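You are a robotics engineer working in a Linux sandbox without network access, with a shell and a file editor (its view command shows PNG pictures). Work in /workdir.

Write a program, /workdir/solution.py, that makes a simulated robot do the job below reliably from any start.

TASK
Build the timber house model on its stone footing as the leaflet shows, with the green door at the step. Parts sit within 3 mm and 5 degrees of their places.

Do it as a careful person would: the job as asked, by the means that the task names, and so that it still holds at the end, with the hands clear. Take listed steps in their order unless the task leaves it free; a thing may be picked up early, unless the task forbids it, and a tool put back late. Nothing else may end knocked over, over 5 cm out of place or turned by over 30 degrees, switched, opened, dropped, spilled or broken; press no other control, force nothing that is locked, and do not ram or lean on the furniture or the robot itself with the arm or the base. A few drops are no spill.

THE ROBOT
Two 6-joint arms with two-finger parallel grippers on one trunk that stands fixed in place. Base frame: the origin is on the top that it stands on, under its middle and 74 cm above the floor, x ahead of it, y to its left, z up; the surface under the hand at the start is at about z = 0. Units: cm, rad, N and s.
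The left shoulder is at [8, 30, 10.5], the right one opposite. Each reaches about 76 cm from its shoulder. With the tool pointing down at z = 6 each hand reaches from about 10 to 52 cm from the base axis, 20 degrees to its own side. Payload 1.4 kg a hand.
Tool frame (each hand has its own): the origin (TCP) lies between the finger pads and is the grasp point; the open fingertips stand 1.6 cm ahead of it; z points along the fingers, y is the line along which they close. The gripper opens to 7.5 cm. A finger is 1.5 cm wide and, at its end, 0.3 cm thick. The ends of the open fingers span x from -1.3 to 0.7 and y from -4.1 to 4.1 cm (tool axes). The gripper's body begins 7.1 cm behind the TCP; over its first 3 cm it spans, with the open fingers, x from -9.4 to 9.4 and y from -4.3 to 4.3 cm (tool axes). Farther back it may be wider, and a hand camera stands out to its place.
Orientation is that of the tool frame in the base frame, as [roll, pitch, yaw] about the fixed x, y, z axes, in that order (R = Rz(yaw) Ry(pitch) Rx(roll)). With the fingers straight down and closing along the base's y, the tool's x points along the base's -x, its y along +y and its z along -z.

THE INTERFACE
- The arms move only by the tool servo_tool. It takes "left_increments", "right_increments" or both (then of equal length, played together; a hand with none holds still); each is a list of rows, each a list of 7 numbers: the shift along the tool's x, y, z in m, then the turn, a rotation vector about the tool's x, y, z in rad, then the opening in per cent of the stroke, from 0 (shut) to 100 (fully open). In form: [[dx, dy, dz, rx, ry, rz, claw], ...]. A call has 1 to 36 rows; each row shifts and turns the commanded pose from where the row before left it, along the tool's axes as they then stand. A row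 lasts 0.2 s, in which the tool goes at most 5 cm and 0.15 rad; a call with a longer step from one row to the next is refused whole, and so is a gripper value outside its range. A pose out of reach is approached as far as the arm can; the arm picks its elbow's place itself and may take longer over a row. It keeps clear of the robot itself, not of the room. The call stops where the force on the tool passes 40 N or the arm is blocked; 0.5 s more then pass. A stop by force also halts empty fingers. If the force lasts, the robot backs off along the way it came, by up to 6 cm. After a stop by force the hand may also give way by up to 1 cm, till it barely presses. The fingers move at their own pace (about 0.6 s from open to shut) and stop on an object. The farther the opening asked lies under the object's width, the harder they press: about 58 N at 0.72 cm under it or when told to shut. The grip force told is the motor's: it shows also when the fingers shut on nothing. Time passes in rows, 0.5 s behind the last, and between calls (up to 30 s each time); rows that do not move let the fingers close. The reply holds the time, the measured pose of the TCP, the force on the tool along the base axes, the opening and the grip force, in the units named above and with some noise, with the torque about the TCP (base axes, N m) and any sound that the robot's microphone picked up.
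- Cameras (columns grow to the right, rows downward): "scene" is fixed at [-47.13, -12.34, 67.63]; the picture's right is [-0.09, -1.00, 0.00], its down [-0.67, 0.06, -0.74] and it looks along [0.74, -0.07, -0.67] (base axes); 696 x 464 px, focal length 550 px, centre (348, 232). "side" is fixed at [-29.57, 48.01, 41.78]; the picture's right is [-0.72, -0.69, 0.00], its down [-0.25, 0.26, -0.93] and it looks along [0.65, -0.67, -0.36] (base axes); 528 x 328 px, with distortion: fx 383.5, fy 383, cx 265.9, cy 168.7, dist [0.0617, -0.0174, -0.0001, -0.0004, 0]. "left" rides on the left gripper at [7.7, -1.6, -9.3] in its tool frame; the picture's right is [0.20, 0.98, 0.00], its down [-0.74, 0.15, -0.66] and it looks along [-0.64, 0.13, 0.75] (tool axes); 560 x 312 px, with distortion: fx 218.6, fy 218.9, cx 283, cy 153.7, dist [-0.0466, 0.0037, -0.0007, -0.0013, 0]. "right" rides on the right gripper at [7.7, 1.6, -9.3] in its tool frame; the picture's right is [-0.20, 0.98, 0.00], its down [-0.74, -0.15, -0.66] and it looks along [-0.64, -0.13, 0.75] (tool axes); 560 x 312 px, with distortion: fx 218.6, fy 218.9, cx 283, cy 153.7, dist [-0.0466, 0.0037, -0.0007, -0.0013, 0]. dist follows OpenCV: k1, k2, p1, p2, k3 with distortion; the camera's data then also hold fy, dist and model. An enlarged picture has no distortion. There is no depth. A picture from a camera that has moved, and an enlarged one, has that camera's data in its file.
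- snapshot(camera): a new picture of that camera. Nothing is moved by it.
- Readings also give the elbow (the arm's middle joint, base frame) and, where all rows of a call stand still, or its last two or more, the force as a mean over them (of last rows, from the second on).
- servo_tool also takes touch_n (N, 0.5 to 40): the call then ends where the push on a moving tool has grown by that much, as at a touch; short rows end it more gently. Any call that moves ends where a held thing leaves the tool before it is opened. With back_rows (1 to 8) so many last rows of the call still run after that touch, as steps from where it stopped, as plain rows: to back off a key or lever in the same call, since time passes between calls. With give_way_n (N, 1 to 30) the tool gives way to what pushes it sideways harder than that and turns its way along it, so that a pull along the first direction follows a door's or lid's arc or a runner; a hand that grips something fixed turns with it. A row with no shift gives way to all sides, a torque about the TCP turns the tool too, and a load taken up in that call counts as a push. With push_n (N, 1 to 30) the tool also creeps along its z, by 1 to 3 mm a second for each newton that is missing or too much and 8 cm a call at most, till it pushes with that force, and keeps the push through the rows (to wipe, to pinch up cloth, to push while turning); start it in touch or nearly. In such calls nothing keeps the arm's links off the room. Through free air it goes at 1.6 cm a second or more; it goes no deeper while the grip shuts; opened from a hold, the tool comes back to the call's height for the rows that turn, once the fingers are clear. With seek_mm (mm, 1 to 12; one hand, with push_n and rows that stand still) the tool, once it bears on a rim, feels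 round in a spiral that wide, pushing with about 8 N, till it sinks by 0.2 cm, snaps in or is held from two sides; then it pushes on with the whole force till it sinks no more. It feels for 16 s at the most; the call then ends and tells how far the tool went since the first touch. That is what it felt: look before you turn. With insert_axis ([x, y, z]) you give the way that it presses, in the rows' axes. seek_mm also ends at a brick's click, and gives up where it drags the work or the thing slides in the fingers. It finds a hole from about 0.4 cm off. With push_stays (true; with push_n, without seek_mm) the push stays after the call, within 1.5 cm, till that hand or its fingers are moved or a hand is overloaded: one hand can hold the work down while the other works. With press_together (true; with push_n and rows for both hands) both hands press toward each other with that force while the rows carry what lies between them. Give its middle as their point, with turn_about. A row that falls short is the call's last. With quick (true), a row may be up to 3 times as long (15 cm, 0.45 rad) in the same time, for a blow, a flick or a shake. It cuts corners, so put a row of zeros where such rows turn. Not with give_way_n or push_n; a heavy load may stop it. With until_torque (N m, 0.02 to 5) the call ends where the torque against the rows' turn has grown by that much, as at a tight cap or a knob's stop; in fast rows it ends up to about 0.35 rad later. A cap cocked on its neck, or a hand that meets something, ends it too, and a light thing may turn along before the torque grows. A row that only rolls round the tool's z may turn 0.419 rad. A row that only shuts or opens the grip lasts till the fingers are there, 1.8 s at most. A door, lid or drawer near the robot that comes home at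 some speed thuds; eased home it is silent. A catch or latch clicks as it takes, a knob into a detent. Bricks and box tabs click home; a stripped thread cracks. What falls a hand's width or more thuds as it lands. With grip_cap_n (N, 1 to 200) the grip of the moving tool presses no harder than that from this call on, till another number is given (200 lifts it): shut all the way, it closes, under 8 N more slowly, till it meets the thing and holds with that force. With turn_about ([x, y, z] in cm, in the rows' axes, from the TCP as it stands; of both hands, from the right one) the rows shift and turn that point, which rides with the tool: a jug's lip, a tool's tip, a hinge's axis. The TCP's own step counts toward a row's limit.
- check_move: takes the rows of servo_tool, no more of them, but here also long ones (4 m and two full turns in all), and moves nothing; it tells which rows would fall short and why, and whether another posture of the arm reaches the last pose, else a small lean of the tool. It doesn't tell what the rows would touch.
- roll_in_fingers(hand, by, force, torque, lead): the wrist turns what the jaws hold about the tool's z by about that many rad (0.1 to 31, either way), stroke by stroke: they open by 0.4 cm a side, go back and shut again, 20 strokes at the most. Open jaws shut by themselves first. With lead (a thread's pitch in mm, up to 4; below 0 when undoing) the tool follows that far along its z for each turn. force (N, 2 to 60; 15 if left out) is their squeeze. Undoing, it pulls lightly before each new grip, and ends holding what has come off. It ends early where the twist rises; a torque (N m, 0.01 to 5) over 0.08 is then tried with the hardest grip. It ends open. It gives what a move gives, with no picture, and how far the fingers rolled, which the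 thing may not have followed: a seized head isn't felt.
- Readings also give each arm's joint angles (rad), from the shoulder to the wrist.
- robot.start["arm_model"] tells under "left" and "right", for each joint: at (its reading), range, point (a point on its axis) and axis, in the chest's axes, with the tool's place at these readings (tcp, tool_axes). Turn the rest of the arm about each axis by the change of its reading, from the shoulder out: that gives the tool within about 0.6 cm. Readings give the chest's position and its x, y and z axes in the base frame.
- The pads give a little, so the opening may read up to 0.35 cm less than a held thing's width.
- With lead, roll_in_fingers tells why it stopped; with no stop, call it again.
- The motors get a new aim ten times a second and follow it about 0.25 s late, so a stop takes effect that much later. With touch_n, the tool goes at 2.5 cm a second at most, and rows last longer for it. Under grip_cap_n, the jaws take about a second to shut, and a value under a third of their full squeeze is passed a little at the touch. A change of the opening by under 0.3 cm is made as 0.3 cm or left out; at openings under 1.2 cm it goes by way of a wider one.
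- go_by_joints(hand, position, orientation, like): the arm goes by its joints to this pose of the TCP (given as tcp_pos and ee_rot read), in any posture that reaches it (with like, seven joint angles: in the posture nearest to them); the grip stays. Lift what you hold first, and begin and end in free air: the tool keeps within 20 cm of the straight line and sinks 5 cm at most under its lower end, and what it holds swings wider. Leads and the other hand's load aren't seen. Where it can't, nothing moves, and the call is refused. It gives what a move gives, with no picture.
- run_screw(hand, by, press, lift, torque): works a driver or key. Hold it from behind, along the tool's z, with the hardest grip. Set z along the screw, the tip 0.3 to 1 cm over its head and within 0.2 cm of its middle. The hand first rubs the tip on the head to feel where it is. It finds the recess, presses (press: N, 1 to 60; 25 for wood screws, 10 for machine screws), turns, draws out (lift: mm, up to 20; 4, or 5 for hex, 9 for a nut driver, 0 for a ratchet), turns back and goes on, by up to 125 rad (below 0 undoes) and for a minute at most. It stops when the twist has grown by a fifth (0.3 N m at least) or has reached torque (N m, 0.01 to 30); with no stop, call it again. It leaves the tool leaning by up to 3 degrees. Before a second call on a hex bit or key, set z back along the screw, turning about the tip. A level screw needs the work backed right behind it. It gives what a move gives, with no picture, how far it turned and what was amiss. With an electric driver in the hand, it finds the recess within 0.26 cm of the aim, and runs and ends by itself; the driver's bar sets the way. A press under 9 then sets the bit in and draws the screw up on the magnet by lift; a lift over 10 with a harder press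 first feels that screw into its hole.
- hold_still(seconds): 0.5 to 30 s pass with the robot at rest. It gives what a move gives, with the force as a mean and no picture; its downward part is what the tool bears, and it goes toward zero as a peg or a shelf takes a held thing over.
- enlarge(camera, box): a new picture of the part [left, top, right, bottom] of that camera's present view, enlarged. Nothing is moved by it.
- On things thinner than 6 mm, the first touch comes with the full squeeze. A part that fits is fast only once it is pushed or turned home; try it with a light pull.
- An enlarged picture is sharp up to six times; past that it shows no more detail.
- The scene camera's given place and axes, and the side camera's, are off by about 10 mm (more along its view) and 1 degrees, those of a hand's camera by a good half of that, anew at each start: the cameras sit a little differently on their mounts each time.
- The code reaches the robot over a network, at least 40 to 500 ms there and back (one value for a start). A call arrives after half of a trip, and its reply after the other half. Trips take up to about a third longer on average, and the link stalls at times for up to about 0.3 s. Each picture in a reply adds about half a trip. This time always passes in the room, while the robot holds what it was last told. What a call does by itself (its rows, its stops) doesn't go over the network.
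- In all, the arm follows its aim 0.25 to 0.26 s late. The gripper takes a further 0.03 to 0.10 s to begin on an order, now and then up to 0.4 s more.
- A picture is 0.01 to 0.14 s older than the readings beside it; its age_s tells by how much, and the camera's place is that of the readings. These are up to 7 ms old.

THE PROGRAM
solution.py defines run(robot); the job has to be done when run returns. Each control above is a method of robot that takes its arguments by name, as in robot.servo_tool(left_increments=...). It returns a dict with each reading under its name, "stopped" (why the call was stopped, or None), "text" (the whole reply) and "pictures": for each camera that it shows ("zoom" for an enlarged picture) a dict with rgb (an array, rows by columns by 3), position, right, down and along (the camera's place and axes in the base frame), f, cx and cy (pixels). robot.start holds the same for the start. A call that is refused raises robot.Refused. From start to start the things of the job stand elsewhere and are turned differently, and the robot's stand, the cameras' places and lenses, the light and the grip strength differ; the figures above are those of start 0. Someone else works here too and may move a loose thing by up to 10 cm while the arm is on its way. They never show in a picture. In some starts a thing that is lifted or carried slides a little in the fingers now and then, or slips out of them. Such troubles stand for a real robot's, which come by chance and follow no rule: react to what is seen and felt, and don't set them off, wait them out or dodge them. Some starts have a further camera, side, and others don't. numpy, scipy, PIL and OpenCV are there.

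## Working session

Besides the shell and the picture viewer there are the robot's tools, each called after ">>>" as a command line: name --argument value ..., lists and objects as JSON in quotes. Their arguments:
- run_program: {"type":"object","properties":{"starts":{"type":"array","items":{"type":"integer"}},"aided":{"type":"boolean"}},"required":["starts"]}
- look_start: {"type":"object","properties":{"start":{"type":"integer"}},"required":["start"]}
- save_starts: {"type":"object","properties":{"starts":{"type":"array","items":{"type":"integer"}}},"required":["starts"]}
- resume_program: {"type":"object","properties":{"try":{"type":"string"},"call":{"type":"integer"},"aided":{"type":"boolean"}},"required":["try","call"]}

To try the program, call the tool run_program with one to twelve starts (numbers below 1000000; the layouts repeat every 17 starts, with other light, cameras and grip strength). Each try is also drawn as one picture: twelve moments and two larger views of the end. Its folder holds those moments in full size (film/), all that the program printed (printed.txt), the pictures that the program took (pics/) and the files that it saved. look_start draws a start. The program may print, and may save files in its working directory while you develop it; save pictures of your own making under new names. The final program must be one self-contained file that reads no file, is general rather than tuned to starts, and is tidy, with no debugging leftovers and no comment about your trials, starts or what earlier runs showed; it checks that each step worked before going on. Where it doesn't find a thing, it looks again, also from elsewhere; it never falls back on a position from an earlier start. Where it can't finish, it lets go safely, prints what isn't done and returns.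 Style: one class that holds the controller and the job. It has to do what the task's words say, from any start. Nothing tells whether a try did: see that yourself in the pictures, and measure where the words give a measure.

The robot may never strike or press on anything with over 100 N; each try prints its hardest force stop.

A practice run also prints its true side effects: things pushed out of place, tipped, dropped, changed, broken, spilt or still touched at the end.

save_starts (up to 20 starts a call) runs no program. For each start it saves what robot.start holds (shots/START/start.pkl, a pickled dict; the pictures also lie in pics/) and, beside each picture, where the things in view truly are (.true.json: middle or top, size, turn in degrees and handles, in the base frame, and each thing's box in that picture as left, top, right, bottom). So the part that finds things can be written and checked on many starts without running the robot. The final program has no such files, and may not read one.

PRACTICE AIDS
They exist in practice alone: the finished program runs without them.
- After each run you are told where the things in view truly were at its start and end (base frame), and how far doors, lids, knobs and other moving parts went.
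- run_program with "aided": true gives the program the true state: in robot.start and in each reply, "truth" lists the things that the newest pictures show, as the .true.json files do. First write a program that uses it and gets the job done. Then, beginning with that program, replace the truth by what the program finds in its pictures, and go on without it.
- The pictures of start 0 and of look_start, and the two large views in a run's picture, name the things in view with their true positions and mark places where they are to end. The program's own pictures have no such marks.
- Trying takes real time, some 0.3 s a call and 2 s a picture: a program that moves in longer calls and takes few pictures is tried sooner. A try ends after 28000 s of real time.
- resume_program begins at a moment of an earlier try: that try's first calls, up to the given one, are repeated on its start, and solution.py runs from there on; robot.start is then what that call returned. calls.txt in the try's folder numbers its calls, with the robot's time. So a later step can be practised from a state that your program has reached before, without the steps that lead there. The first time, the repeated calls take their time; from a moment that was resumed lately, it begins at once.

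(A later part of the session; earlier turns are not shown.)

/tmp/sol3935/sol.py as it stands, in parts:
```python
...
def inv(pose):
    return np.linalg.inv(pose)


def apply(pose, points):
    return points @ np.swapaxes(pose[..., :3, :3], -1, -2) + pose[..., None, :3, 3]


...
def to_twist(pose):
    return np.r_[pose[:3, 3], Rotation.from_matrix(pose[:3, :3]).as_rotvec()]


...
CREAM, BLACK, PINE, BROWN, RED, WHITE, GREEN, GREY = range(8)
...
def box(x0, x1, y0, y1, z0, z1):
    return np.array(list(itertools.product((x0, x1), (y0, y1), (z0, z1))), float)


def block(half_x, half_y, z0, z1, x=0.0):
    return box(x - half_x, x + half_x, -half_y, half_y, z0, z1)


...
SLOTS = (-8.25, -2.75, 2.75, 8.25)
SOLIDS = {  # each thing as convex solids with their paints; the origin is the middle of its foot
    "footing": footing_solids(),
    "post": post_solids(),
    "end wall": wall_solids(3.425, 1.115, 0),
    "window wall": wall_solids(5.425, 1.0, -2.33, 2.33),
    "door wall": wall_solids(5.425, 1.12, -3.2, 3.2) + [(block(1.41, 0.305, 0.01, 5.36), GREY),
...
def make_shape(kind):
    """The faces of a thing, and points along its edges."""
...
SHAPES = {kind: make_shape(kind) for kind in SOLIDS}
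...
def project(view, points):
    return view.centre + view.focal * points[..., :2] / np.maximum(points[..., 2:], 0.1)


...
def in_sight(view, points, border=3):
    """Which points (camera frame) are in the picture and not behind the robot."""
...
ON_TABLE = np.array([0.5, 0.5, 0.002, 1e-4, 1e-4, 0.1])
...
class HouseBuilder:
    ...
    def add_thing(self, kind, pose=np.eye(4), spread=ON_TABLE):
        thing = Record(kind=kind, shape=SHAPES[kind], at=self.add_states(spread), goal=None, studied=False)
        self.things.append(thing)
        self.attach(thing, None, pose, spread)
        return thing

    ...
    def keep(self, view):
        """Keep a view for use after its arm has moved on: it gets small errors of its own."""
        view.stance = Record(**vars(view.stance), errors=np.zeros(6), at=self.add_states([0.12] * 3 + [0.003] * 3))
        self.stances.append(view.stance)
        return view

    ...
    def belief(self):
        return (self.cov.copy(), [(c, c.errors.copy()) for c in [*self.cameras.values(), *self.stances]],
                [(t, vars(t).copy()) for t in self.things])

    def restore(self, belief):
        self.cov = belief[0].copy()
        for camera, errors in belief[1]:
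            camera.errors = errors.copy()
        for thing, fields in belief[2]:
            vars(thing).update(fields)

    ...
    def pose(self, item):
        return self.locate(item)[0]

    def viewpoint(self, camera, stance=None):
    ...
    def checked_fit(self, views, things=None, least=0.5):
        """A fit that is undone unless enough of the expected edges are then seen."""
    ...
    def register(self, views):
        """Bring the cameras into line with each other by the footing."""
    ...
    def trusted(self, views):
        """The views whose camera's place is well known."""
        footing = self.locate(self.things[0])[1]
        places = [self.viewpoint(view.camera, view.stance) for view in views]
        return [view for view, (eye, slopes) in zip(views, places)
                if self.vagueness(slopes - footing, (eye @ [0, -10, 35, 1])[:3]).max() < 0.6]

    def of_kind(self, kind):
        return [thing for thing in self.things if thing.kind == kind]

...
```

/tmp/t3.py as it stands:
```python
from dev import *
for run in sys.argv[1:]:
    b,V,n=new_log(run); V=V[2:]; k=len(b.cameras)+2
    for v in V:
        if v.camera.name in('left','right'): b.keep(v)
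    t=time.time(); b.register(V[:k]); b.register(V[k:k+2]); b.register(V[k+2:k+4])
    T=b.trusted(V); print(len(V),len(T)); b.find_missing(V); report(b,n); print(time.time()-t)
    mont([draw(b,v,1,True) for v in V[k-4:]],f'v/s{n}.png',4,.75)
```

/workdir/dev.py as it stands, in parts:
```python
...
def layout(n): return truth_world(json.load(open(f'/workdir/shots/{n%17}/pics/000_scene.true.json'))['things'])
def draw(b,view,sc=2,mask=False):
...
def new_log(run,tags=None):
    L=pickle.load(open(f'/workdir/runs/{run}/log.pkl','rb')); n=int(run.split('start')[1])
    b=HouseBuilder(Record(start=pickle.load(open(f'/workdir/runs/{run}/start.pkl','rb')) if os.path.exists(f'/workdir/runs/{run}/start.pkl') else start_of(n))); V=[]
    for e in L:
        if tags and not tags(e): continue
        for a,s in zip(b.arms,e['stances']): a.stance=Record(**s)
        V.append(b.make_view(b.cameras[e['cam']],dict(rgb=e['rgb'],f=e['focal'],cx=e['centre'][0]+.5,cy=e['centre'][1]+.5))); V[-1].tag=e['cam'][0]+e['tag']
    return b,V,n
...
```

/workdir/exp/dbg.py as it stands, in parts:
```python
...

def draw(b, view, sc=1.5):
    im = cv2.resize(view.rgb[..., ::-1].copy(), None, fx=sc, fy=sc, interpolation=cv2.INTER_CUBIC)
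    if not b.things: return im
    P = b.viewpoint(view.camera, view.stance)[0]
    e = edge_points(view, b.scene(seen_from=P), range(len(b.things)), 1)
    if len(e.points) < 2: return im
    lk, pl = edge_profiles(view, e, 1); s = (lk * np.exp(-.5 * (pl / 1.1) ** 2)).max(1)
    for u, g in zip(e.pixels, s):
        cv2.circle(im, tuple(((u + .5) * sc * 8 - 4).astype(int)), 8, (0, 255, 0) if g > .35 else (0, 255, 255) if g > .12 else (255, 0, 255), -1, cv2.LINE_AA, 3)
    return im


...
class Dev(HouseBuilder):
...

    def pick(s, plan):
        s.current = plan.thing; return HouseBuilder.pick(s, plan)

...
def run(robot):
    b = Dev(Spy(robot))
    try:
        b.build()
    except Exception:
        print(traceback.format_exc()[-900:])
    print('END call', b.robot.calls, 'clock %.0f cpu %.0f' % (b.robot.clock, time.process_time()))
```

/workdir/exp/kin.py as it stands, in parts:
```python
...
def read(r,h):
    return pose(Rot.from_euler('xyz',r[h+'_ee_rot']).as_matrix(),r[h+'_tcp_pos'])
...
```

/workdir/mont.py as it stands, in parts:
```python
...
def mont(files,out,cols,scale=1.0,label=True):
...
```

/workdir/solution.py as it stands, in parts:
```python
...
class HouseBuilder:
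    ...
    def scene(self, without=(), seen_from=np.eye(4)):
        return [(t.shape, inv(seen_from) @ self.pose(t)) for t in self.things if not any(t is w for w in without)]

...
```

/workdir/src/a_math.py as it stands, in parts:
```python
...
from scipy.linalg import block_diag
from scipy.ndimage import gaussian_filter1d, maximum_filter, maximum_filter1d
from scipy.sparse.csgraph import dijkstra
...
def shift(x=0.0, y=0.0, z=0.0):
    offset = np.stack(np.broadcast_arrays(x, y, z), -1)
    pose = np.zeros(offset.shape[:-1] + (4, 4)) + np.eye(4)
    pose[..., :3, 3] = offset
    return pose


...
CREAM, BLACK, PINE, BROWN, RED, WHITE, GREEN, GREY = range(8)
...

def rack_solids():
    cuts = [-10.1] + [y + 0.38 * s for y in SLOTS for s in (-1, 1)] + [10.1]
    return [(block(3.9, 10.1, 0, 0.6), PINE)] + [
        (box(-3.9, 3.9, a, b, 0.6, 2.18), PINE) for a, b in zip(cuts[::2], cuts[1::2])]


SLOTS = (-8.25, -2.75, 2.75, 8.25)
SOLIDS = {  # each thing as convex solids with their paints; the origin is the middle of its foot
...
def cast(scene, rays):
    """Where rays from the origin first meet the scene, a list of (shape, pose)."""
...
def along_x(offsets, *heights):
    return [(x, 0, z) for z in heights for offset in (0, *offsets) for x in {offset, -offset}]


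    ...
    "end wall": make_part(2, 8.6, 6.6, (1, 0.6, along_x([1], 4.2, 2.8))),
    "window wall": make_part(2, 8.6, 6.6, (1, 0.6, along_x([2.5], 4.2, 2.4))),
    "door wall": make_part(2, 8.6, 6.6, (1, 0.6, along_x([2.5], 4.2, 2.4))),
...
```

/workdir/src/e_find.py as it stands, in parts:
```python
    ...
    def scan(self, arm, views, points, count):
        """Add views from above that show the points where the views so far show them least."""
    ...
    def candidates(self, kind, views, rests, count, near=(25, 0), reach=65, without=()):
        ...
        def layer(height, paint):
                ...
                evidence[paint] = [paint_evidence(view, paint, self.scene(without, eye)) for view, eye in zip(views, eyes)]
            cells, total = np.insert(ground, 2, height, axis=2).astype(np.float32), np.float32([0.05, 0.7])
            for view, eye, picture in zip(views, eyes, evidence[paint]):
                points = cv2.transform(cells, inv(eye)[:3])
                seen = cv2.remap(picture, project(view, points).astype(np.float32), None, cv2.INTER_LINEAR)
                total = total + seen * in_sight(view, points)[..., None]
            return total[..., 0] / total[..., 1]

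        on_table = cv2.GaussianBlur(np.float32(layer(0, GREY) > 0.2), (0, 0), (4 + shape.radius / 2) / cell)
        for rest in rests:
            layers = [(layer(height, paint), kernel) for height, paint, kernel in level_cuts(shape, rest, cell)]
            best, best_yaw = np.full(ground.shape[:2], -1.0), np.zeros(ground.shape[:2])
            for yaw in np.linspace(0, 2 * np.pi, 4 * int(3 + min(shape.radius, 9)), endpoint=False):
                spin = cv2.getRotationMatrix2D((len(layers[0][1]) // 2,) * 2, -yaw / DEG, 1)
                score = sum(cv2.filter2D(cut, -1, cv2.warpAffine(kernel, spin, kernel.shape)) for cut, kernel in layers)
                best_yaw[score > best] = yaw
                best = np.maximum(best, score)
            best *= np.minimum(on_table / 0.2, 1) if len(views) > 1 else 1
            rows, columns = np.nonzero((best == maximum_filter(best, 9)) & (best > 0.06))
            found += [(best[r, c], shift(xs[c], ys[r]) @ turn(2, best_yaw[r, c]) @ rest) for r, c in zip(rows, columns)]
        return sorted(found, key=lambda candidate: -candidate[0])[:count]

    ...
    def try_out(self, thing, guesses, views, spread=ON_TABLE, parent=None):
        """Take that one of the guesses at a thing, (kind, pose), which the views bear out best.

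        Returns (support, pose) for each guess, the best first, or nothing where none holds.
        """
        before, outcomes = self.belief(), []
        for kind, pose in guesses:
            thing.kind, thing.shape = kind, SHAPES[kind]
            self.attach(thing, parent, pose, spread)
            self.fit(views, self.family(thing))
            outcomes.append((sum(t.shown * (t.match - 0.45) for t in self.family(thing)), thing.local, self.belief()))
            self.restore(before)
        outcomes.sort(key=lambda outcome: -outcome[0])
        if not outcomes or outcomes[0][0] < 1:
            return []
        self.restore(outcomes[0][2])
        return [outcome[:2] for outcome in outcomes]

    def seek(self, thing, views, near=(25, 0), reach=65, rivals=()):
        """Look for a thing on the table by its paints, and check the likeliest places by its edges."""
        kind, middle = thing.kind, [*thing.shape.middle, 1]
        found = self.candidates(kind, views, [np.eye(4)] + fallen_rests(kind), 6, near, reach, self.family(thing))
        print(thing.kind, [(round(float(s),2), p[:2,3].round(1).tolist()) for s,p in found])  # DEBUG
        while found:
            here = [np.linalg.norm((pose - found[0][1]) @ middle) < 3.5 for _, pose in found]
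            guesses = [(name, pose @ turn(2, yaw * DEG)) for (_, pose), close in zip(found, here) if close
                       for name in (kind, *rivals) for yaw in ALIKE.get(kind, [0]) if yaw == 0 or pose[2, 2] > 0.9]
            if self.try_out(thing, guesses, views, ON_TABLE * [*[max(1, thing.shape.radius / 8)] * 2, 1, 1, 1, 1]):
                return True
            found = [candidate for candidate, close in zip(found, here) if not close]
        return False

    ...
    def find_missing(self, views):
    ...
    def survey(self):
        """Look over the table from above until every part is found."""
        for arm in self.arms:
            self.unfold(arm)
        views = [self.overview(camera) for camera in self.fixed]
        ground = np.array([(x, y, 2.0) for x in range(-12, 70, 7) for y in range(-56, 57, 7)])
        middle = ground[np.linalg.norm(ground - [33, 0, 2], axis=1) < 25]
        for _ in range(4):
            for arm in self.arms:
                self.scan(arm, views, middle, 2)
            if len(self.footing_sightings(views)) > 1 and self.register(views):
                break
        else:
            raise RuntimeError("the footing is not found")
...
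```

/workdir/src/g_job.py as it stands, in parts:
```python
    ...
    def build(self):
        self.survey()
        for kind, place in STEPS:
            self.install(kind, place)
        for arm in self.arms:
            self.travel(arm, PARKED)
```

View /workdir/v/a.png

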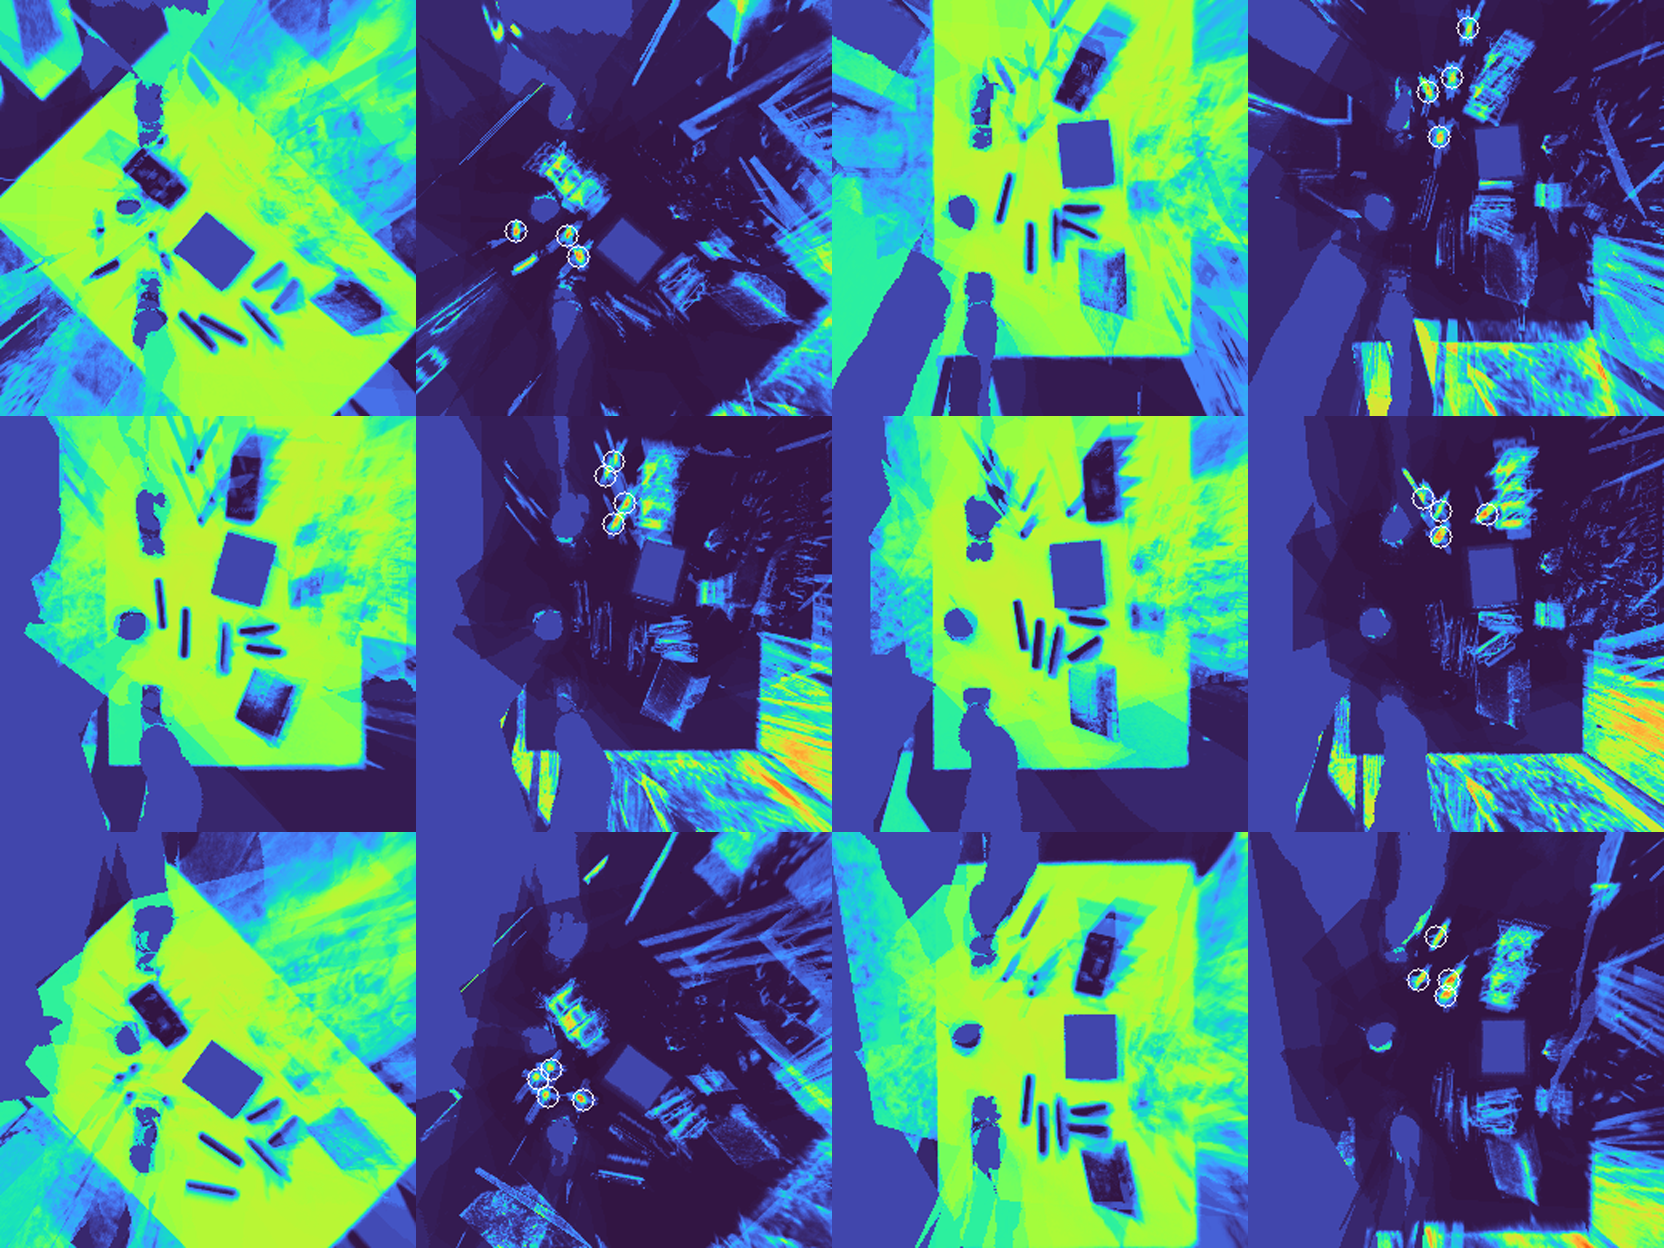

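```bash
cd /workdir && python3 - <<'EOF'
s=open('src/e_find.py').read()
s=s.replace('''        on_table = cv2.GaussianBlur(np.float32(layer(0, GREY) > 0.2), (0, 0), (4 + shape.radius / 2) / cell)
''','''        bare = cv2.medianBlur(np.uint8(layer(0, GREY) > 0.25), 5)
        on_table = distance_transform_edt(distance_transform_edt(1 - bare) * cell < 10) * cell > 11.5
''')
s=s.replace("best *= np.minimum(on_table / 0.2, 1) if len(views) > 1 else 1","best *= np.maximum(on_table, 0.4 if len(views) > 1 else 1)")
s=s.replace('''            if self.try_out(thing, guesses, views, ON_TABLE * [*[max(1, thing.shape.radius / 8)] * 2, 1, 1, 1, 1]):
''','''            outcomes = self.try_out(thing, guesses, views, ON_TABLE * [*[max(1, thing.shape.radius / 8)] * 2, 1, 1, 1, 1])
            print('      ', found[0][1][:2, 3].round(1), self.last)  # DEBUG
            if outcomes:
''')
s=s.replace('''        outcomes.sort(key=lambda outcome: -outcome[0])
''','''        outcomes.sort(key=lambda outcome: -outcome[0])
        self.last = outcomes and (round(float(outcomes[0][0]), 1), [(round(float(f['shown']), 1), round(float(f['match']), 2)) for t, f in outcomes[0][2][2] if t is thing])  # DEBUG
''')
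open('src/e_find.py','w').write(s)
s=open('src/a_math.py').read()
s=s.replace("from scipy.ndimage import gaussian","from scipy.ndimage import distance_transform_edt, gaussian")
open('src/a_math.py','w').write(s)
EOF
(./py /tmp/t3.py 014_start34 014_start35 014_start37 > /tmp/o1.txt &  ./py /tmp/t3.py 014_start42 014_start48 014_start49 > /tmp/o2.txt; wait); cat /tmp/o1.txt /tmp/o2.txt | grep -v '^\[np\|^\[\]' | cut -c1-230 | grep -A3 -i '^post\|^chim\|^full\|gauge' | grep -v '^gable\|^--\|^roof' | cut -c1-330
```

```text
full rack [(0.34, [8.7, 8.4]), (0.22, [13.2, 5.3]), (0.2, [4.9, 12.2]), (0.14, [17.0, 1.5]), (0.13, [0.5, 15.4]), (0.12, [-17.2, 29.3])]
       [8.7 8.4] (28.0, [(282.7, 0.55)])
       [ 42.1 -19.6] (22.5, [(86.7, 0.71)])
post [(0.43, [-2.7, -16.7]), (0.43, [10.8, -15.0]), (0.42, [-8.4, -7.8]), (0.41, [7.6, -8.6]), (0.38, [8.7, 1.9]), (0.24, [6.0, 5.0])]
       [ -2.7 -16.7] (22.1, [(55.2, 0.85)])
post [(0.43, [-8.4, -7.8]), (0.42, [10.8, -14.6]), (0.42, [7.6, -8.6]), (0.38, [9.1, 1.9]), (0.25, [6.0, 5.0]), (0.24, [-8.4, -11.9])]
       [-8.4 -7.8] (14.1, [(64.9, 0.67)])
post [(0.42, [10.8, -15.0]), (0.42, [7.6, -8.6]), (0.37, [9.1, 1.9]), (0.24, [6.0, 5.0]), (0.24, [10.1, -12.9]), (0.23, [9.2, 2.6])]
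       [ 10.8 -15. ] (25.3, [(80.1, 0.77)])
post [(0.42, [7.6, -8.6]), (0.37, [8.7, 1.9]), (0.24, [6.0, 5.0]), (0.22, [9.2, 2.6]), (0.19, [8.0, -6.1]), (0.19, [-2.3, 15.5])]
       [ 7.6 -8.6] (20.1, [(60.9, 0.78)])
chimney [(0.25, [44.3, -47.0]), (0.21, [-35.2, 39.7]), (0.21, [85.2, 49.3]), (0.2, [44.8, -47.4]), (0.19, [66.8, 45.1]), (0.18, [-19.9, 58.4])]
       [ 44.3 -47. ] (4.1, [(13.1, 0.76)])
34 footin 0.0/0|roof 0.1/-0|plate 0.1/1|ridge  0.1/0|plate 0.1/1|leaflet@[49.  0.]|rack 0.5/0|door w 0.1/0|end wa 0.2/0|window 0.2/1|end wa 0.2/0|gable 0.0/-1|gable 0.1/1|post 11.4/38 BAD|post 0.2/0|post 0.2/3|post 0.2/3|chimne 0.
58.412190437316895
full rack [(0.22, [37.9, 39.4]), (0.17, [34.7, 35.0]), (0.13, [39.8, 45.1]), (0.13, [36.0, 2.1]), (0.11, [34.1, -8.7]), (0.11, [33.4, 29.9])]
       [37.9 39.4] (23.9, [(155.4, 0.6)])
       [38.  -0.6] (29.7, [(104.0, 0.74)])
post [(0.42, [20.0, 21.4]), (0.34, [17.9, 34.1]), (0.32, [16.8, 35.8]), (0.3, [24.0, 39.8]), (0.28, [29.2, 55.8]), (0.25, [12.3, -42.3])]
       [20.  21.4] (29.4, [(92.6, 0.77)])
post [(0.35, [16.8, 35.8]), (0.33, [17.9, 34.5]), (0.31, [24.0, 39.8]), (0.29, [29.2, 56.2]), (0.25, [12.3, -42.3]), (0.21, [28.5, 53.7])]
       [16.8 35.8] (14.7, [(45.1, 0.78)])
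post [(0.32, [24.0, 39.8]), (0.29, [29.2, 55.8]), (0.25, [12.3, -42.3]), (0.24, [19.2, -42.8]), (0.21, [28.5, 53.7]), (0.21, [29.2, 48.5])]
       [24.  39.8] (25.2, [(68.0, 0.82)])
post [(0.29, [29.2, 55.8]), (0.25, [12.3, -42.3]), (0.21, [28.5, 53.7]), (0.21, [29.2, 48.5]), (0.21, [28.6, 50.6]), (0.19, [6.0, -46.8])]
       [29.2 55.8] (15.5, [(35.9, 0.88)])
chimney [(0.23, [26.0, -24.1]), (0.2, [-41.2, -52.5]), (0.19, [1.2, 35.3]), (0.18, [26.8, -24.6]), (0.17, [-16.8, -13.5]), (0.17, [76.7, 65.8])]
       [ 26.  -24.1] (12.5, [(34.2, 0.81)])
35 footin 0.0/0|roof 0.1/0|ridge  0.1/0|plate 0.1/-0|plate 0.1/0|leaflet@[60. 16.]|rack 0.1/-0|door w 0.2/-0|end wa 0.1/-0|window 0.1/-0|end wa 0.1/0|gable 0.1/-0|gable 0.1/1|post 0.0/0|post 0.1/-10|post 0.2/-1|post 0.2/-1|chimne 
59.24781012535095
full rack [(0.23, [36.0, 40.7]), (0.16, [35.3, 35.0]), (0.14, [36.6, 45.8]), (0.12, [34.7, 29.9]), (0.1, [36.6, 51.5]), (0.1, [39.8, 0.2])]
       [36.  40.7] (30.7, [(153.5, 0.65)])
       [42.4 -9. ] (10.5, [(59.2, 0.63)])
post [(0.35, [22.8, 31.0]), (0.33, [26.4, 37.4]), (0.25, [19.7, 45.3]), (0.25, [22.1, 28.9]), (0.24, [20.4, 46.6]), (0.23, [22.8, 50.6])]
       [22.8 31. ] (19.6, [(57.8, 0.79)])
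post [(0.34, [26.4, 37.4]), (0.26, [19.7, 45.3]), (0.24, [20.4, 46.6]), (0.23, [22.8, 50.6]), (0.22, [25.3, 36.1]), (0.21, [-11.1, -45.9])]
       [26.4 37.4] (9.9, [(47.1, 0.66)])
post [(0.25, [20.4, 46.6]), (0.25, [22.8, 50.6]), (0.25, [19.7, 45.3]), (0.21, [-11.1, -45.9]), (0.19, [40.4, 30.9]), (0.17, [82.8, -8.2])]
       [20.4 46.6] (7.3, [(20.2, 0.81)])
post [(0.26, [23.2, 51.0]), (0.21, [-11.1, -45.9]), (0.2, [40.4, 30.9]), (0.17, [82.8, -8.2]), (0.16, [78.4, -7.0]), (0.16, [40.4, 48.7])]
       [23.2 51. ] (5.7, [(15.8, 0.81)])
chimney [(0.35, [23.9, -12.6]), (0.27, [24.4, -13.4]), (0.15, [14.4, 2.1]), (0.15, [86.0, -4.3]), (0.14, [86.3, 26.6]), (0.13, [-8.1, 46.6])]
       [ 23.9 -12.6] (12.6, [(39.2, 0.77)])
37 footin 0.0/0|roof 0.1/0|ridge  0.1/1|plate 0.1/0|plate 0.1/1|leaflet@[57. 21.]|rack 0.2/1|end wa 0.2/1|window 0.2/1|end wa 0.1/1|door w 0.2/1|gable 0.1/-0|gable 0.2/-0|post 0.1/2|post 0.4/0|post 0.1/11|post 0.3/1|chimne 0.1/1  
49.57004499435425
full rack [(0.21, [42.3, 40.7]), (0.14, [43.6, 35.6]), (0.14, [41.7, 45.8]), (0.11, [44.8, 31.2]), (0.09, [37.9, -1.7]), (0.08, [37.9, -7.4])]
       [42.3 40.7] (25.7, [(148.4, 0.62)])
       [37.6 -6.6] (22.6, [(63.9, 0.8)])
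post [(0.43, [20.0, 26.6]), (0.41, [34.4, 33.8]), (0.32, [33.3, 31.7]), (0.31, [18.5, 24.5]), (0.26, [20.4, 35.0]), (0.24, [15.9, 32.9])]
       [20.  26.6] (31.7, [(76.5, 0.86)])
post [(0.41, [34.4, 33.8]), (0.32, [33.3, 31.7]), (0.27, [20.4, 35.0]), (0.24, [-14.5, -45.4]), (0.22, [48.8, 31.3]), (0.22, [14.8, 39.0])]
       [34.4 33.8] (22.1, [(53.7, 0.86)])
post [(0.27, [20.4, 35.0]), (0.23, [-14.9, -45.4]), (0.22, [14.8, 39.0]), (0.22, [48.8, 31.3]), (0.21, [19.3, 32.9]), (0.2, [14.2, 37.0])]
       [20.4 35. ] (30.0, [(79.2, 0.83)])
post [(0.24, [-14.9, -45.4]), (0.23, [14.8, 39.0]), (0.22, [14.2, 37.0]), (0.22, [48.8, 31.3]), (0.2, [11.5, 43.3]), (0.19, [-11.7, -38.9])]
       [-14.9 -45.4] (-0.3, [(4.4, 0.39)])
       [14.8 39. ] (8.6, [(25.6, 0.79)])
chimney [(0.22, [21.2, -21.7]), (0.19, [86.4, 36.1]), (0.19, [22.0, -22.2]), (0.18, [83.2, 36.1]), (0.16, [-20.9, 34.6]), (0.15, [0.8, 35.7])]
       [ 21.2 -21.7] (21.3, [(57.0, 0.82)])
42 footin 0.0/0|roof 0.4/1|ridge  0.3/0|plate 0.3/0|plate 0.3/0|leaflet@[61. 15.]|rack 0.6/-0|end wa 0.1/0|window 0.2/0|end wa 0.2/-0|door w 0.3/-1|gable 0.3/1|gable 0.2/1|post 0.2/1|post 0.1/3|post 0.2/-2|post 0.2/15 BAD|chimne 0
60.039764642715454
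full rack [(0.39, [9.4, 6.5]), (0.26, [13.2, 2.7]), (0.23, [6.2, 11.0]), (0.16, [17.0, -1.7]), (0.13, [3.0, 15.4]), (0.09, [87.2, -40.9])]
       [9.4 6.5] (48.6, [(302.2, 0.61)])
       [ 41.2 -20.6] (24.3, [(75.2, 0.77)])
post [(0.47, [11.2, -19.0]), (0.39, [0.0, -17.8]), (0.38, [1.6, -9.4]), (0.34, [-2.8, -12.2]), (0.31, [3.7, 5.3]), (0.28, [56.8, 23.0])]
       [ 11.2 -19. ] (27.5, [(88.2, 0.76)])
post [(0.4, [0.4, -17.8]), (0.4, [1.6, -9.4]), (0.35, [-2.8, -12.2]), (0.3, [3.7, 5.3]), (0.28, [56.8, 23.0]), (0.23, [69.2, 32.2])]
       [  0.4 -17.8] (21.9, [(75.4, 0.74)])
post [(0.41, [1.6, -9.4]), (0.35, [-2.8, -12.2]), (0.31, [3.7, 5.3]), (0.28, [57.2, 23.0]), (0.23, [69.2, 32.2]), (0.22, [55.6, 22.8])]
       [ 1.6 -9.4] (16.6, [(55.6, 0.75)])
post [(0.37, [-2.8, -12.2]), (0.31, [3.7, 5.3]), (0.29, [57.2, 23.0]), (0.24, [69.2, 32.2]), (0.22, [55.6, 22.8]), (0.22, [69.7, 40.1])]
       [ -2.8 -12.2] (10.6, [(44.9, 0.69)])
chimney [(0.25, [74.0, 47.3]), (0.2, [54.4, -46.5]), (0.2, [59.5, 40.2]), (0.19, [56.3, 37.8]), (0.18, [68.0, 43.7]), (0.17, [53.5, 35.4])]
       [74.  47.3] (-1.0, [(4.1, 0.2)])
       [ 54.4 -46.5] (2.6, [(8.5, 0.76)])
48 footin 0.0/0|roof 0.1/-1|plate 0.1/0|ridge  0.1/-0|plate 0.3/-1|leafle 0.1/-0|rack 0.2/0|end wa 0.1/0|window 0.1/0|end wa 0.3/0|door w 0.2/0|gable 0.1/0|gable 0.1/1|post 0.1/-1|post 0.1/-4|post 0.1/-1|post 0.1/-2|chimney@[ 55. 
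full rack [(0.22, [41.7, 22.4]), (0.15, [40.4, 17.3]), (0.14, [42.9, 27.4]), (0.12, [27.1, -65.0]), (0.11, [37.9, -65.0]), (0.11, [44.2, 32.5])]
       [41.7 22.4] (-1.6, [(132.5, 0.44)])
       [40.4 17.3] (-8.6, [(161.8, 0.4)])
       [42.9 27.4] (-23.5, [(95.3, 0.2)])
full rack [(0.22, [41.7, 22.4]), (0.15, [40.4, 17.3]), (0.14, [42.9, 27.4]), (0.12, [27.1, -65.0]), (0.11, [37.9, -65.0]), (0.11, [44.2, 32.5])]
       [41.7 22.4] (-1.6, [(132.6, 0.44)])
       [40.4 17.3] (-8.4, [(161.8, 0.4)])
       [42.9 27.4] (-24.0, [(95.4, 0.2)])
full rack [(0.22, [41.7, 22.4]), (0.15, [40.4, 17.3]), (0.14, [42.9, 27.4]), (0.12, [27.1, -65.0]), (0.11, [37.9, -65.0]), (0.11, [44.2, 32.5])]
       [41.7 22.4] (-1.2, [(132.4, 0.44)])
       [40.4 17.3] (-8.6, [(161.8, 0.4)])
       [42.9 27.4] (-23.2, [(93.2, 0.2)])
post [(0.37, [22.4, 13.4]), (0.36, [24.0, 18.6]), (0.35, [14.0, 18.2]), (0.31, [20.1, 30.9]), (0.31, [36.0, 14.8]), (0.29, [43.7, -65.0])]
       [22.4 13.4] (21.2, [(80.0, 0.71)])
post [(0.41, [23.6, 18.2]), (0.35, [13.6, 18.2]), (0.31, [35.6, 14.8]), (0.31, [20.1, 30.9]), (0.29, [22.5, 17.1]), (0.29, [13.5, -65.0])]
       [23.6 18.2] (14.9, [(56.9, 0.71)])
post [(0.36, [13.6, 18.2]), (0.31, [19.7, 30.5]), (0.31, [35.6, 14.8]), (0.29, [13.5, -65.0]), (0.29, [19.6, 31.4]), (0.28, [44.1, -65.0])]
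       [13.6 18.2] (23.6, [(76.9, 0.76)])
post [(0.31, [19.7, 30.5]), (0.31, [35.6, 14.8]), (0.29, [13.5, -65.0]), (0.28, [19.2, 31.0]), (0.27, [44.1, -65.0]), (0.23, [15.2, -68.3])]
       [19.7 30.5] (-2.3, [(47.8, 0.4)])
       [35.6 14.8] (2.7, [(59.6, 0.5)])
chimney [(0.25, [30.4, -37.7]), (0.22, [18.0, 38.7]), (0.2, [31.2, -38.2]), (0.18, [13.1, 33.4]), (0.18, [5.5, 49.0]), (0.16, [23.5, 49.0])]
       [ 30.4 -37.7] (5.1, [(14.9, 0.79)])
49 footin 0.0/0|roof 0.2/0|plate 0.3/0|ridge  0.3/-0|plate 0.3/-0|leaflet@[60. -8.]|gable 0.2/-0|gable 0.3/-1|post 0.3/1|post 0.3/-0|post 0.2/0|post 13.0/-44 BAD|chimne 0.3/11 MISSING ['end wall', 'window wall', 'door wall'] gauge
54.34803748130798
```

```bash
cd /workdir && cat > /tmp/t6.py <<'EOF'
from dev import *
run=sys.argv[1]
b,V,n=new_log(run); V=V[2:]; k=len(b.cameras)+2
for v in V:
    if v.camera.name in('left','right'): b.keep(v)
b.register(V[:k]); b.register(V[k:k+2]); b.register(V[k+2:k+4]); T=b.trusted(V)
G=b.pose(b.things[0])@inv(layout(n)[0][1])
for kk,P in layout(n)[1:]: b.add_thing(kk,G@P)
ims=[]
for v in T:
    P=b.viewpoint(v.camera,v.stance)[0]; c=apply(inv(P),np.array([[32,24,3.]]))
    if in_sight(v,c,30)[0]:
        u=(project(v,c)[0]*3).astype(int); im=np.pad(draw(b,v,3),((300,300),(300,300),(0,0)))[u[1]+80:u[1]+520,u[0]+20:u[0]+580].copy()
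        cv2.putText(im,v.tag,(5,20),0,.7,(255,255,255),2); ims.append(im)
mont(ims[:9],'v/a.png',3,1)
EOF
./py /tmp/t6.py 014_start49 >/dev/null
```

```text
(no output)
```

View /workdir/v/a.png

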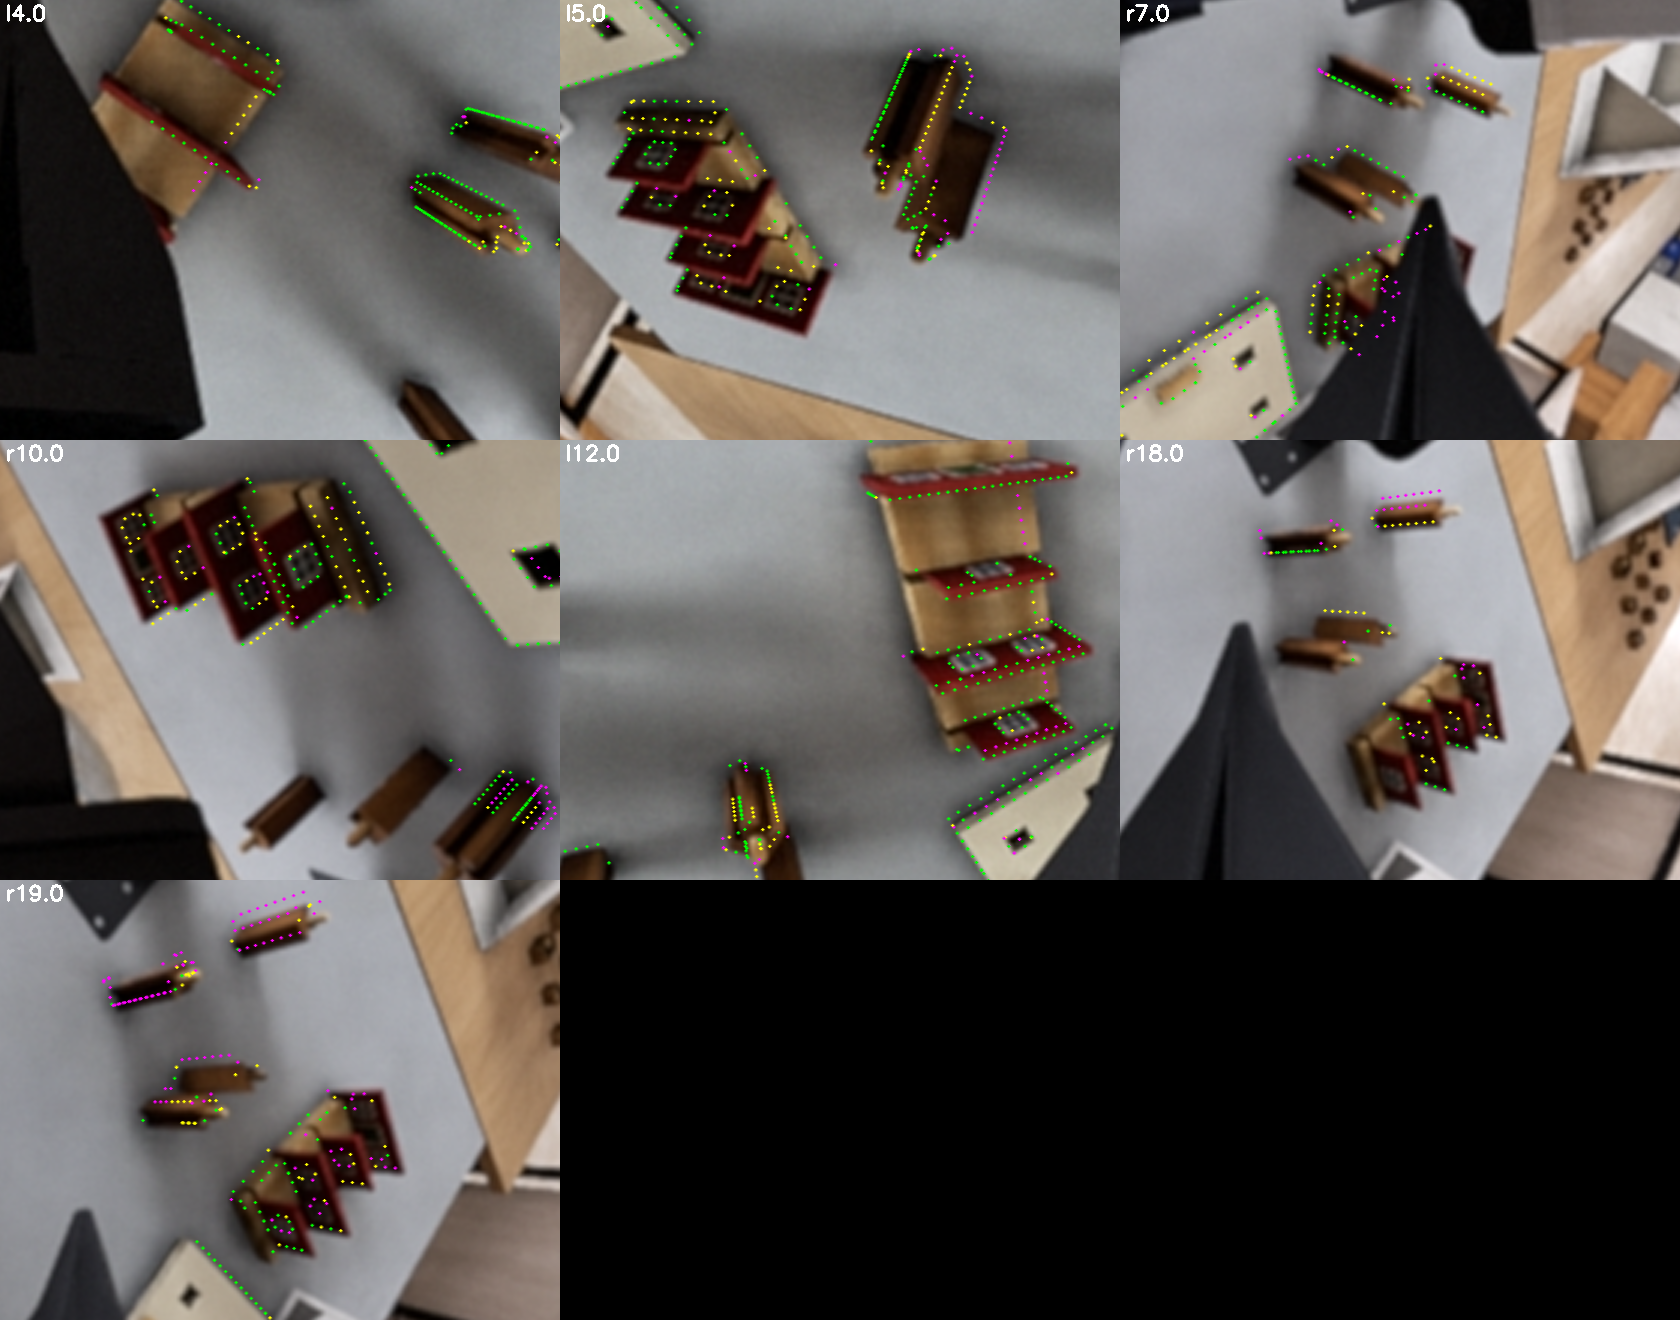

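```bash
cd /workdir && cat > /tmp/t7.py <<'EOF'
from dev import *
res={}
for run in sys.argv[1:]:
    b,V,n=new_log(run); V=V[2:]; k=len(b.cameras)+2
    for v in V:
        if v.camera.name in('left','right'): b.keep(v)
    b.register(V[:k]); b.register(V[k:k+2]); b.register(V[k+2:k+4]); T=b.trusted(V)
    G=b.pose(b.things[0])@inv(layout(n)[0][1])
    for kk,P in layout(n)[1:]: b.add_thing(kk,G@P,ON_TABLE*.5)
    for v in T: b.checked_fit([v],least=.3)
    rack=b.of_kind('rack')[0]; P=b.pose(rack)
    print(run,[to_twist(inv(P)@b.pose(t))[:2] for t in b.things if t.kind.endswith('wall')])
    for hx,hy,h in [(3.7,10.1,2.18),(3.9,10.1,2.18),(4.1,10.1,2.18),(4.3,10.1,2.18),(4.5,10.1,2.18),(4.1,9.9,2.18),(4.1,10.3,2.18),(4.1,10.1,2.0),(4.1,10.1,2.4)]:
        cuts=[-hy]+[y+.38*s for y in SLOTS for s in(-1,1)]+[hy]
        SOLIDS['x']=[(block(hx,hy,0,.6),PINE)]+[(box(-hx,hx,a,c,.6,h),PINE) for a,c in zip(cuts[::2],cuts[1::2])]; SHAPES['x']=make_shape('x')
        bel=b.belief(); o=b.try_out(rack,[('x',P)],T,ON_TABLE*.5); res.setdefault((hx,hy,h),[]).append(b.last[1][0][1]); b.restore(bel)
for k,v in res.items(): print(k,v)
EOF
(./py /tmp/t7.py 014_start49 014_start34 | grep -v '^\[' > /tmp/o1.txt & ./py /tmp/t7.py 014_start37 014_start48 | grep -v '^\[' > /tmp/o2.txt; wait); cat /tmp/o1.txt /tmp/o2.txt
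```

```text
014_start49 [array([ 0.5 , -3.07]), array([ 0.54, -8.52]), array([0.62, 2.54]), array([0.62, 8.02])]
014_start34 [array([-0.05, -2.81]), array([-0.34, -8.33]), array([0.24, 2.68]), array([0.59, 8.21])]
(3.7, 10.1, 2.18) [0.59, 0.54]
(3.9, 10.1, 2.18) [0.56, 0.62]
(4.1, 10.1, 2.18) [0.54, 0.62]
(4.3, 10.1, 2.18) [0.58, 0.59]
(4.5, 10.1, 2.18) [0.62, 0.72]
(4.1, 9.9, 2.18) [0.64, 0.69]
(4.1, 10.3, 2.18) [0.48, 0.56]
(4.1, 10.1, 2.0) [0.51, 0.6]
(4.1, 10.1, 2.4) [0.6, 0.62]
014_start37 [array([ 0.24, -2.9 ]), array([ 0.38, -8.46]), array([0.11, 2.62]), array([-0.1 ,  7.92])]
014_start48 [array([ 0.57, -2.78]), array([ 0.06, -8.34]), array([0.49, 2.76]), array([0.54, 8.3 ])]
(3.7, 10.1, 2.18) [0.56, 0.46]
(3.9, 10.1, 2.18) [0.68, 0.52]
(4.1, 10.1, 2.18) [0.67, 0.5]
(4.3, 10.1, 2.18) [0.67, 0.6]
(4.5, 10.1, 2.18) [0.85, 0.63]
(4.1, 9.9, 2.18) [0.72, 0.51]
(4.1, 10.3, 2.18) [0.61, 0.37]
(4.1, 10.1, 2.0) [0.68, 0.49]
(4.1, 10.1, 2.4) [0.68, 0.5]
```

```bash
cd /workdir && sed -i 's/for hx,hy,h in \[.*\]:/for hx,hy,h in [(4.4,9.9,2.2),(4.5,9.9,2.2),(4.6,9.9,2.2),(4.75,9.9,2.2),(5,9.9,2.2),(4.5,9.75,2.2),(4.5,9.6,2.2),(4.5,9.75,2.35),(4.5,9.75,2.5),(4.5,9.75,2.05)]:/' /tmp/t7.py
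(./py /tmp/t7.py 014_start49 014_start34 | grep  '^(' > /tmp/o1.txt & ./py /tmp/t7.py 014_start37 014_start48 | grep  '^(' > /tmp/o2.txt; wait); paste /tmp/o1.txt /tmp/o2.txt
```

```text
(4.4, 9.9, 2.2) [0.69, 0.74]	(4.4, 9.9, 2.2) [0.81, 0.69]
(4.5, 9.9, 2.2) [0.74, 0.78]	(4.5, 9.9, 2.2) [0.87, 0.68]
(4.6, 9.9, 2.2) [0.73, 0.78]	(4.6, 9.9, 2.2) [0.86, 0.67]
(4.75, 9.9, 2.2) [0.69, 0.7]	(4.75, 9.9, 2.2) [0.78, 0.68]
(5, 9.9, 2.2) [0.55, 0.65]	(5, 9.9, 2.2) [0.59, 0.6]
(4.5, 9.75, 2.2) [0.77, 0.8]	(4.5, 9.75, 2.2) [0.86, 0.69]
(4.5, 9.6, 2.2) [0.7, 0.76]	(4.5, 9.6, 2.2) [0.83, 0.63]
(4.5, 9.75, 2.35) [0.84, 0.84]	(4.5, 9.75, 2.35) [0.88, 0.74]
(4.5, 9.75, 2.5) [0.86, 0.86]	(4.5, 9.75, 2.5) [0.89, 0.75]
(4.5, 9.75, 2.05) [0.68, 0.76]	(4.5, 9.75, 2.05) [0.83, 0.64]
```

```bash
cd /workdir && python3 - <<'EOF'
s=open('src/a_math.py').read()
a=s.index('def rack_solids'); b=s.index('SLOTS = ')
s=s[:a]+'''def rack_solids():
    cuts = [-9.75] + [y + 0.38 * s for y in SLOTS for s in (-1, 1)] + [9.75]
    return [(block(4.5, 9.75, 0, 0.6), PINE)] + [
        (box(-4.5, 4.5, a, b, 0.6, 2.55), PINE) for a, b in zip(cuts[::2], cuts[1::2])]


'''+s[b:]
s=s.replace("along_x([2.5], 4.2, 2.4)","along_x([2.5], 4.2, 2.7)")
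open('src/a_math.py','w').write(s)
s=open('src/e_find.py').read()
s=s.replace('''            for arm in self.arms:
                self.scan(arm, views, ground, 4)
            self.find_missing(views)
''','''            above = shift(-6, 0, -45)
            ground = ground[cast(self.scene(seen_from=inv(above)), apply(above, ground)).depth > 0.9]
            for arm in self.arms:
                for view in self.scan(arm, views, ground, 4):
                    self.checked_fit([view])
            self.find_missing(views)
''')
open('src/e_find.py','w').write(s)
s=open('exp/dbg.py').read()
s=s.replace("def draw(b, view","LOG = open('log.txt', 'w', buffering=1)\n\n\ndef print(*a): builtins.print(*a, file=LOG)\n\n\ndef draw(b, view",1)
s=s.replace("        print(traceback.format_exc()[-900:])\n    print('END","        print(traceback.format_exc()); builtins.print(traceback.format_exc()[-150:])\n    builtins.print('END")
s=s.replace("    def pick(s, plan):","""    def survey(s):
        log, enl = [], s.enlarge

        def enlarge(camera, area):
            v = enl(camera, area); log.append(dict(cam=camera.name, tag='%d.0' % len(log), rgb=v.rgb, focal=v.focal, centre=v.centre, stances=[dict(vars(a.stance)) for a in s.arms])); return v
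        s.enlarge = enlarge
        try: HouseBuilder.survey(s)
        finally:
            del s.enlarge; pickle.dump(log, open('log.pkl', 'wb')); pickle.dump(dict(s.robot.start), open('start.pkl', 'wb'))
        print('FOUND', [(t.kind, s.pose(t)[:2, 3].round(1).tolist()) for t in s.things])

    def pick(s, plan):""")
open('exp/dbg.py','w').write(s)
EOF
./mk; sed -i 's/for kind, place in STEPS:/for kind, place in STEPS[:5]:/' solution.py
```

```text
(no output)
```

>>> run_program --starts '[18]' --aided true

```text
start 18: the program ran to its end; ended at 613 s after 271 calls; force stops 0; side effects: none; picture: runs/016_start18/film.png
truly, at the start (base frame, cm): stone footing middle [39.0, 16.9, 1.3], turned -84.0 degrees; corner post middle [19.9, 22.0, 4.9], turned -87.0 degrees; corner post middle [16.4, 36.2, 4.9], turned -14.0 degrees; corner post middle [23.6, 40.5, 4.9], turned -120.0 degrees; corner post middle [28.9, 56.3, 4.9], turned 4.0 degrees; window wall middle [35.9, 37.7, 3.9], turned -25.0 degrees; end wall middle [33.6, 32.7, 3.9], turned -25.0 degrees; end wall middle [38.2, 42.7, 3.9], turned -25.0 degrees; door wall middle [40.6, 47.7, 3.9], turned -25.0 degrees; wall plate middle [13.9, 3.0, 0.5], turned -104.0 degrees; wall plate middle [21.9, -12.1, 0.5], turned -90.0 degrees; gable middle [37.8, 0.1, 2.3], turned -90.0 degrees; gable middle [37.3, -6.6, 2.3], turned -115.0 degrees; ridge beam middle [29.5, -8.0, 2.6], turned -90.0 degrees; roof middle [44.4, -20.6, 3.2], turned -88.0 degrees; chimney middle [26.6, -24.2, 1.5], turned -78.0 degrees
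truly, at the end (base frame, cm): stone footing middle [39.0, 16.9, 1.3], turned -84.0 degrees; corner post middle [43.6, 11.3, 5.7], turned 95.0 degrees; corner post middle [34.4, 22.4, 5.7], turned -84.0 degrees; corner post middle [42.4, 23.3, 5.7], turned -174.0 degrees; corner post middle [23.5, 55.8, 1.0], turned -83.0 degrees; window wall middle [35.9, 37.7, 3.9], turned -25.0 degrees; end wall middle [33.6, 32.7, 3.9], turned -25.0 degrees; end wall middle [38.2, 42.7, 3.9], turned -25.0 degrees; door wall middle [40.6, 47.7, 3.9], turned -25.0 degrees; wall plate middle [13.9, 3.0, 0.5], turned -104.0 degrees; wall plate middle [21.9, -12.1, 0.5], turned -90.0 degrees; gable middle [37.8, 0.1, 2.3], turned -90.0 degrees; gable middle [37.3, -6.6, 2.3], turned -115.0 degrees; ridge beam middle [29.5, -8.0, 2.6], turned -90.0 degrees; roof middle [44.4, -20.6, 3.2], turned -88.0 degrees; chimney middle [26.6, -24.2, 1.5], turned -78.0 degrees
~~^^^^^^^^^
  File "solution.py", line 1488, in pick
    raise RuntimeError(f"the {thing.kind} is not gripped")
RuntimeError: the post is not gripped

END call 271 clock 612 cpu 165
```

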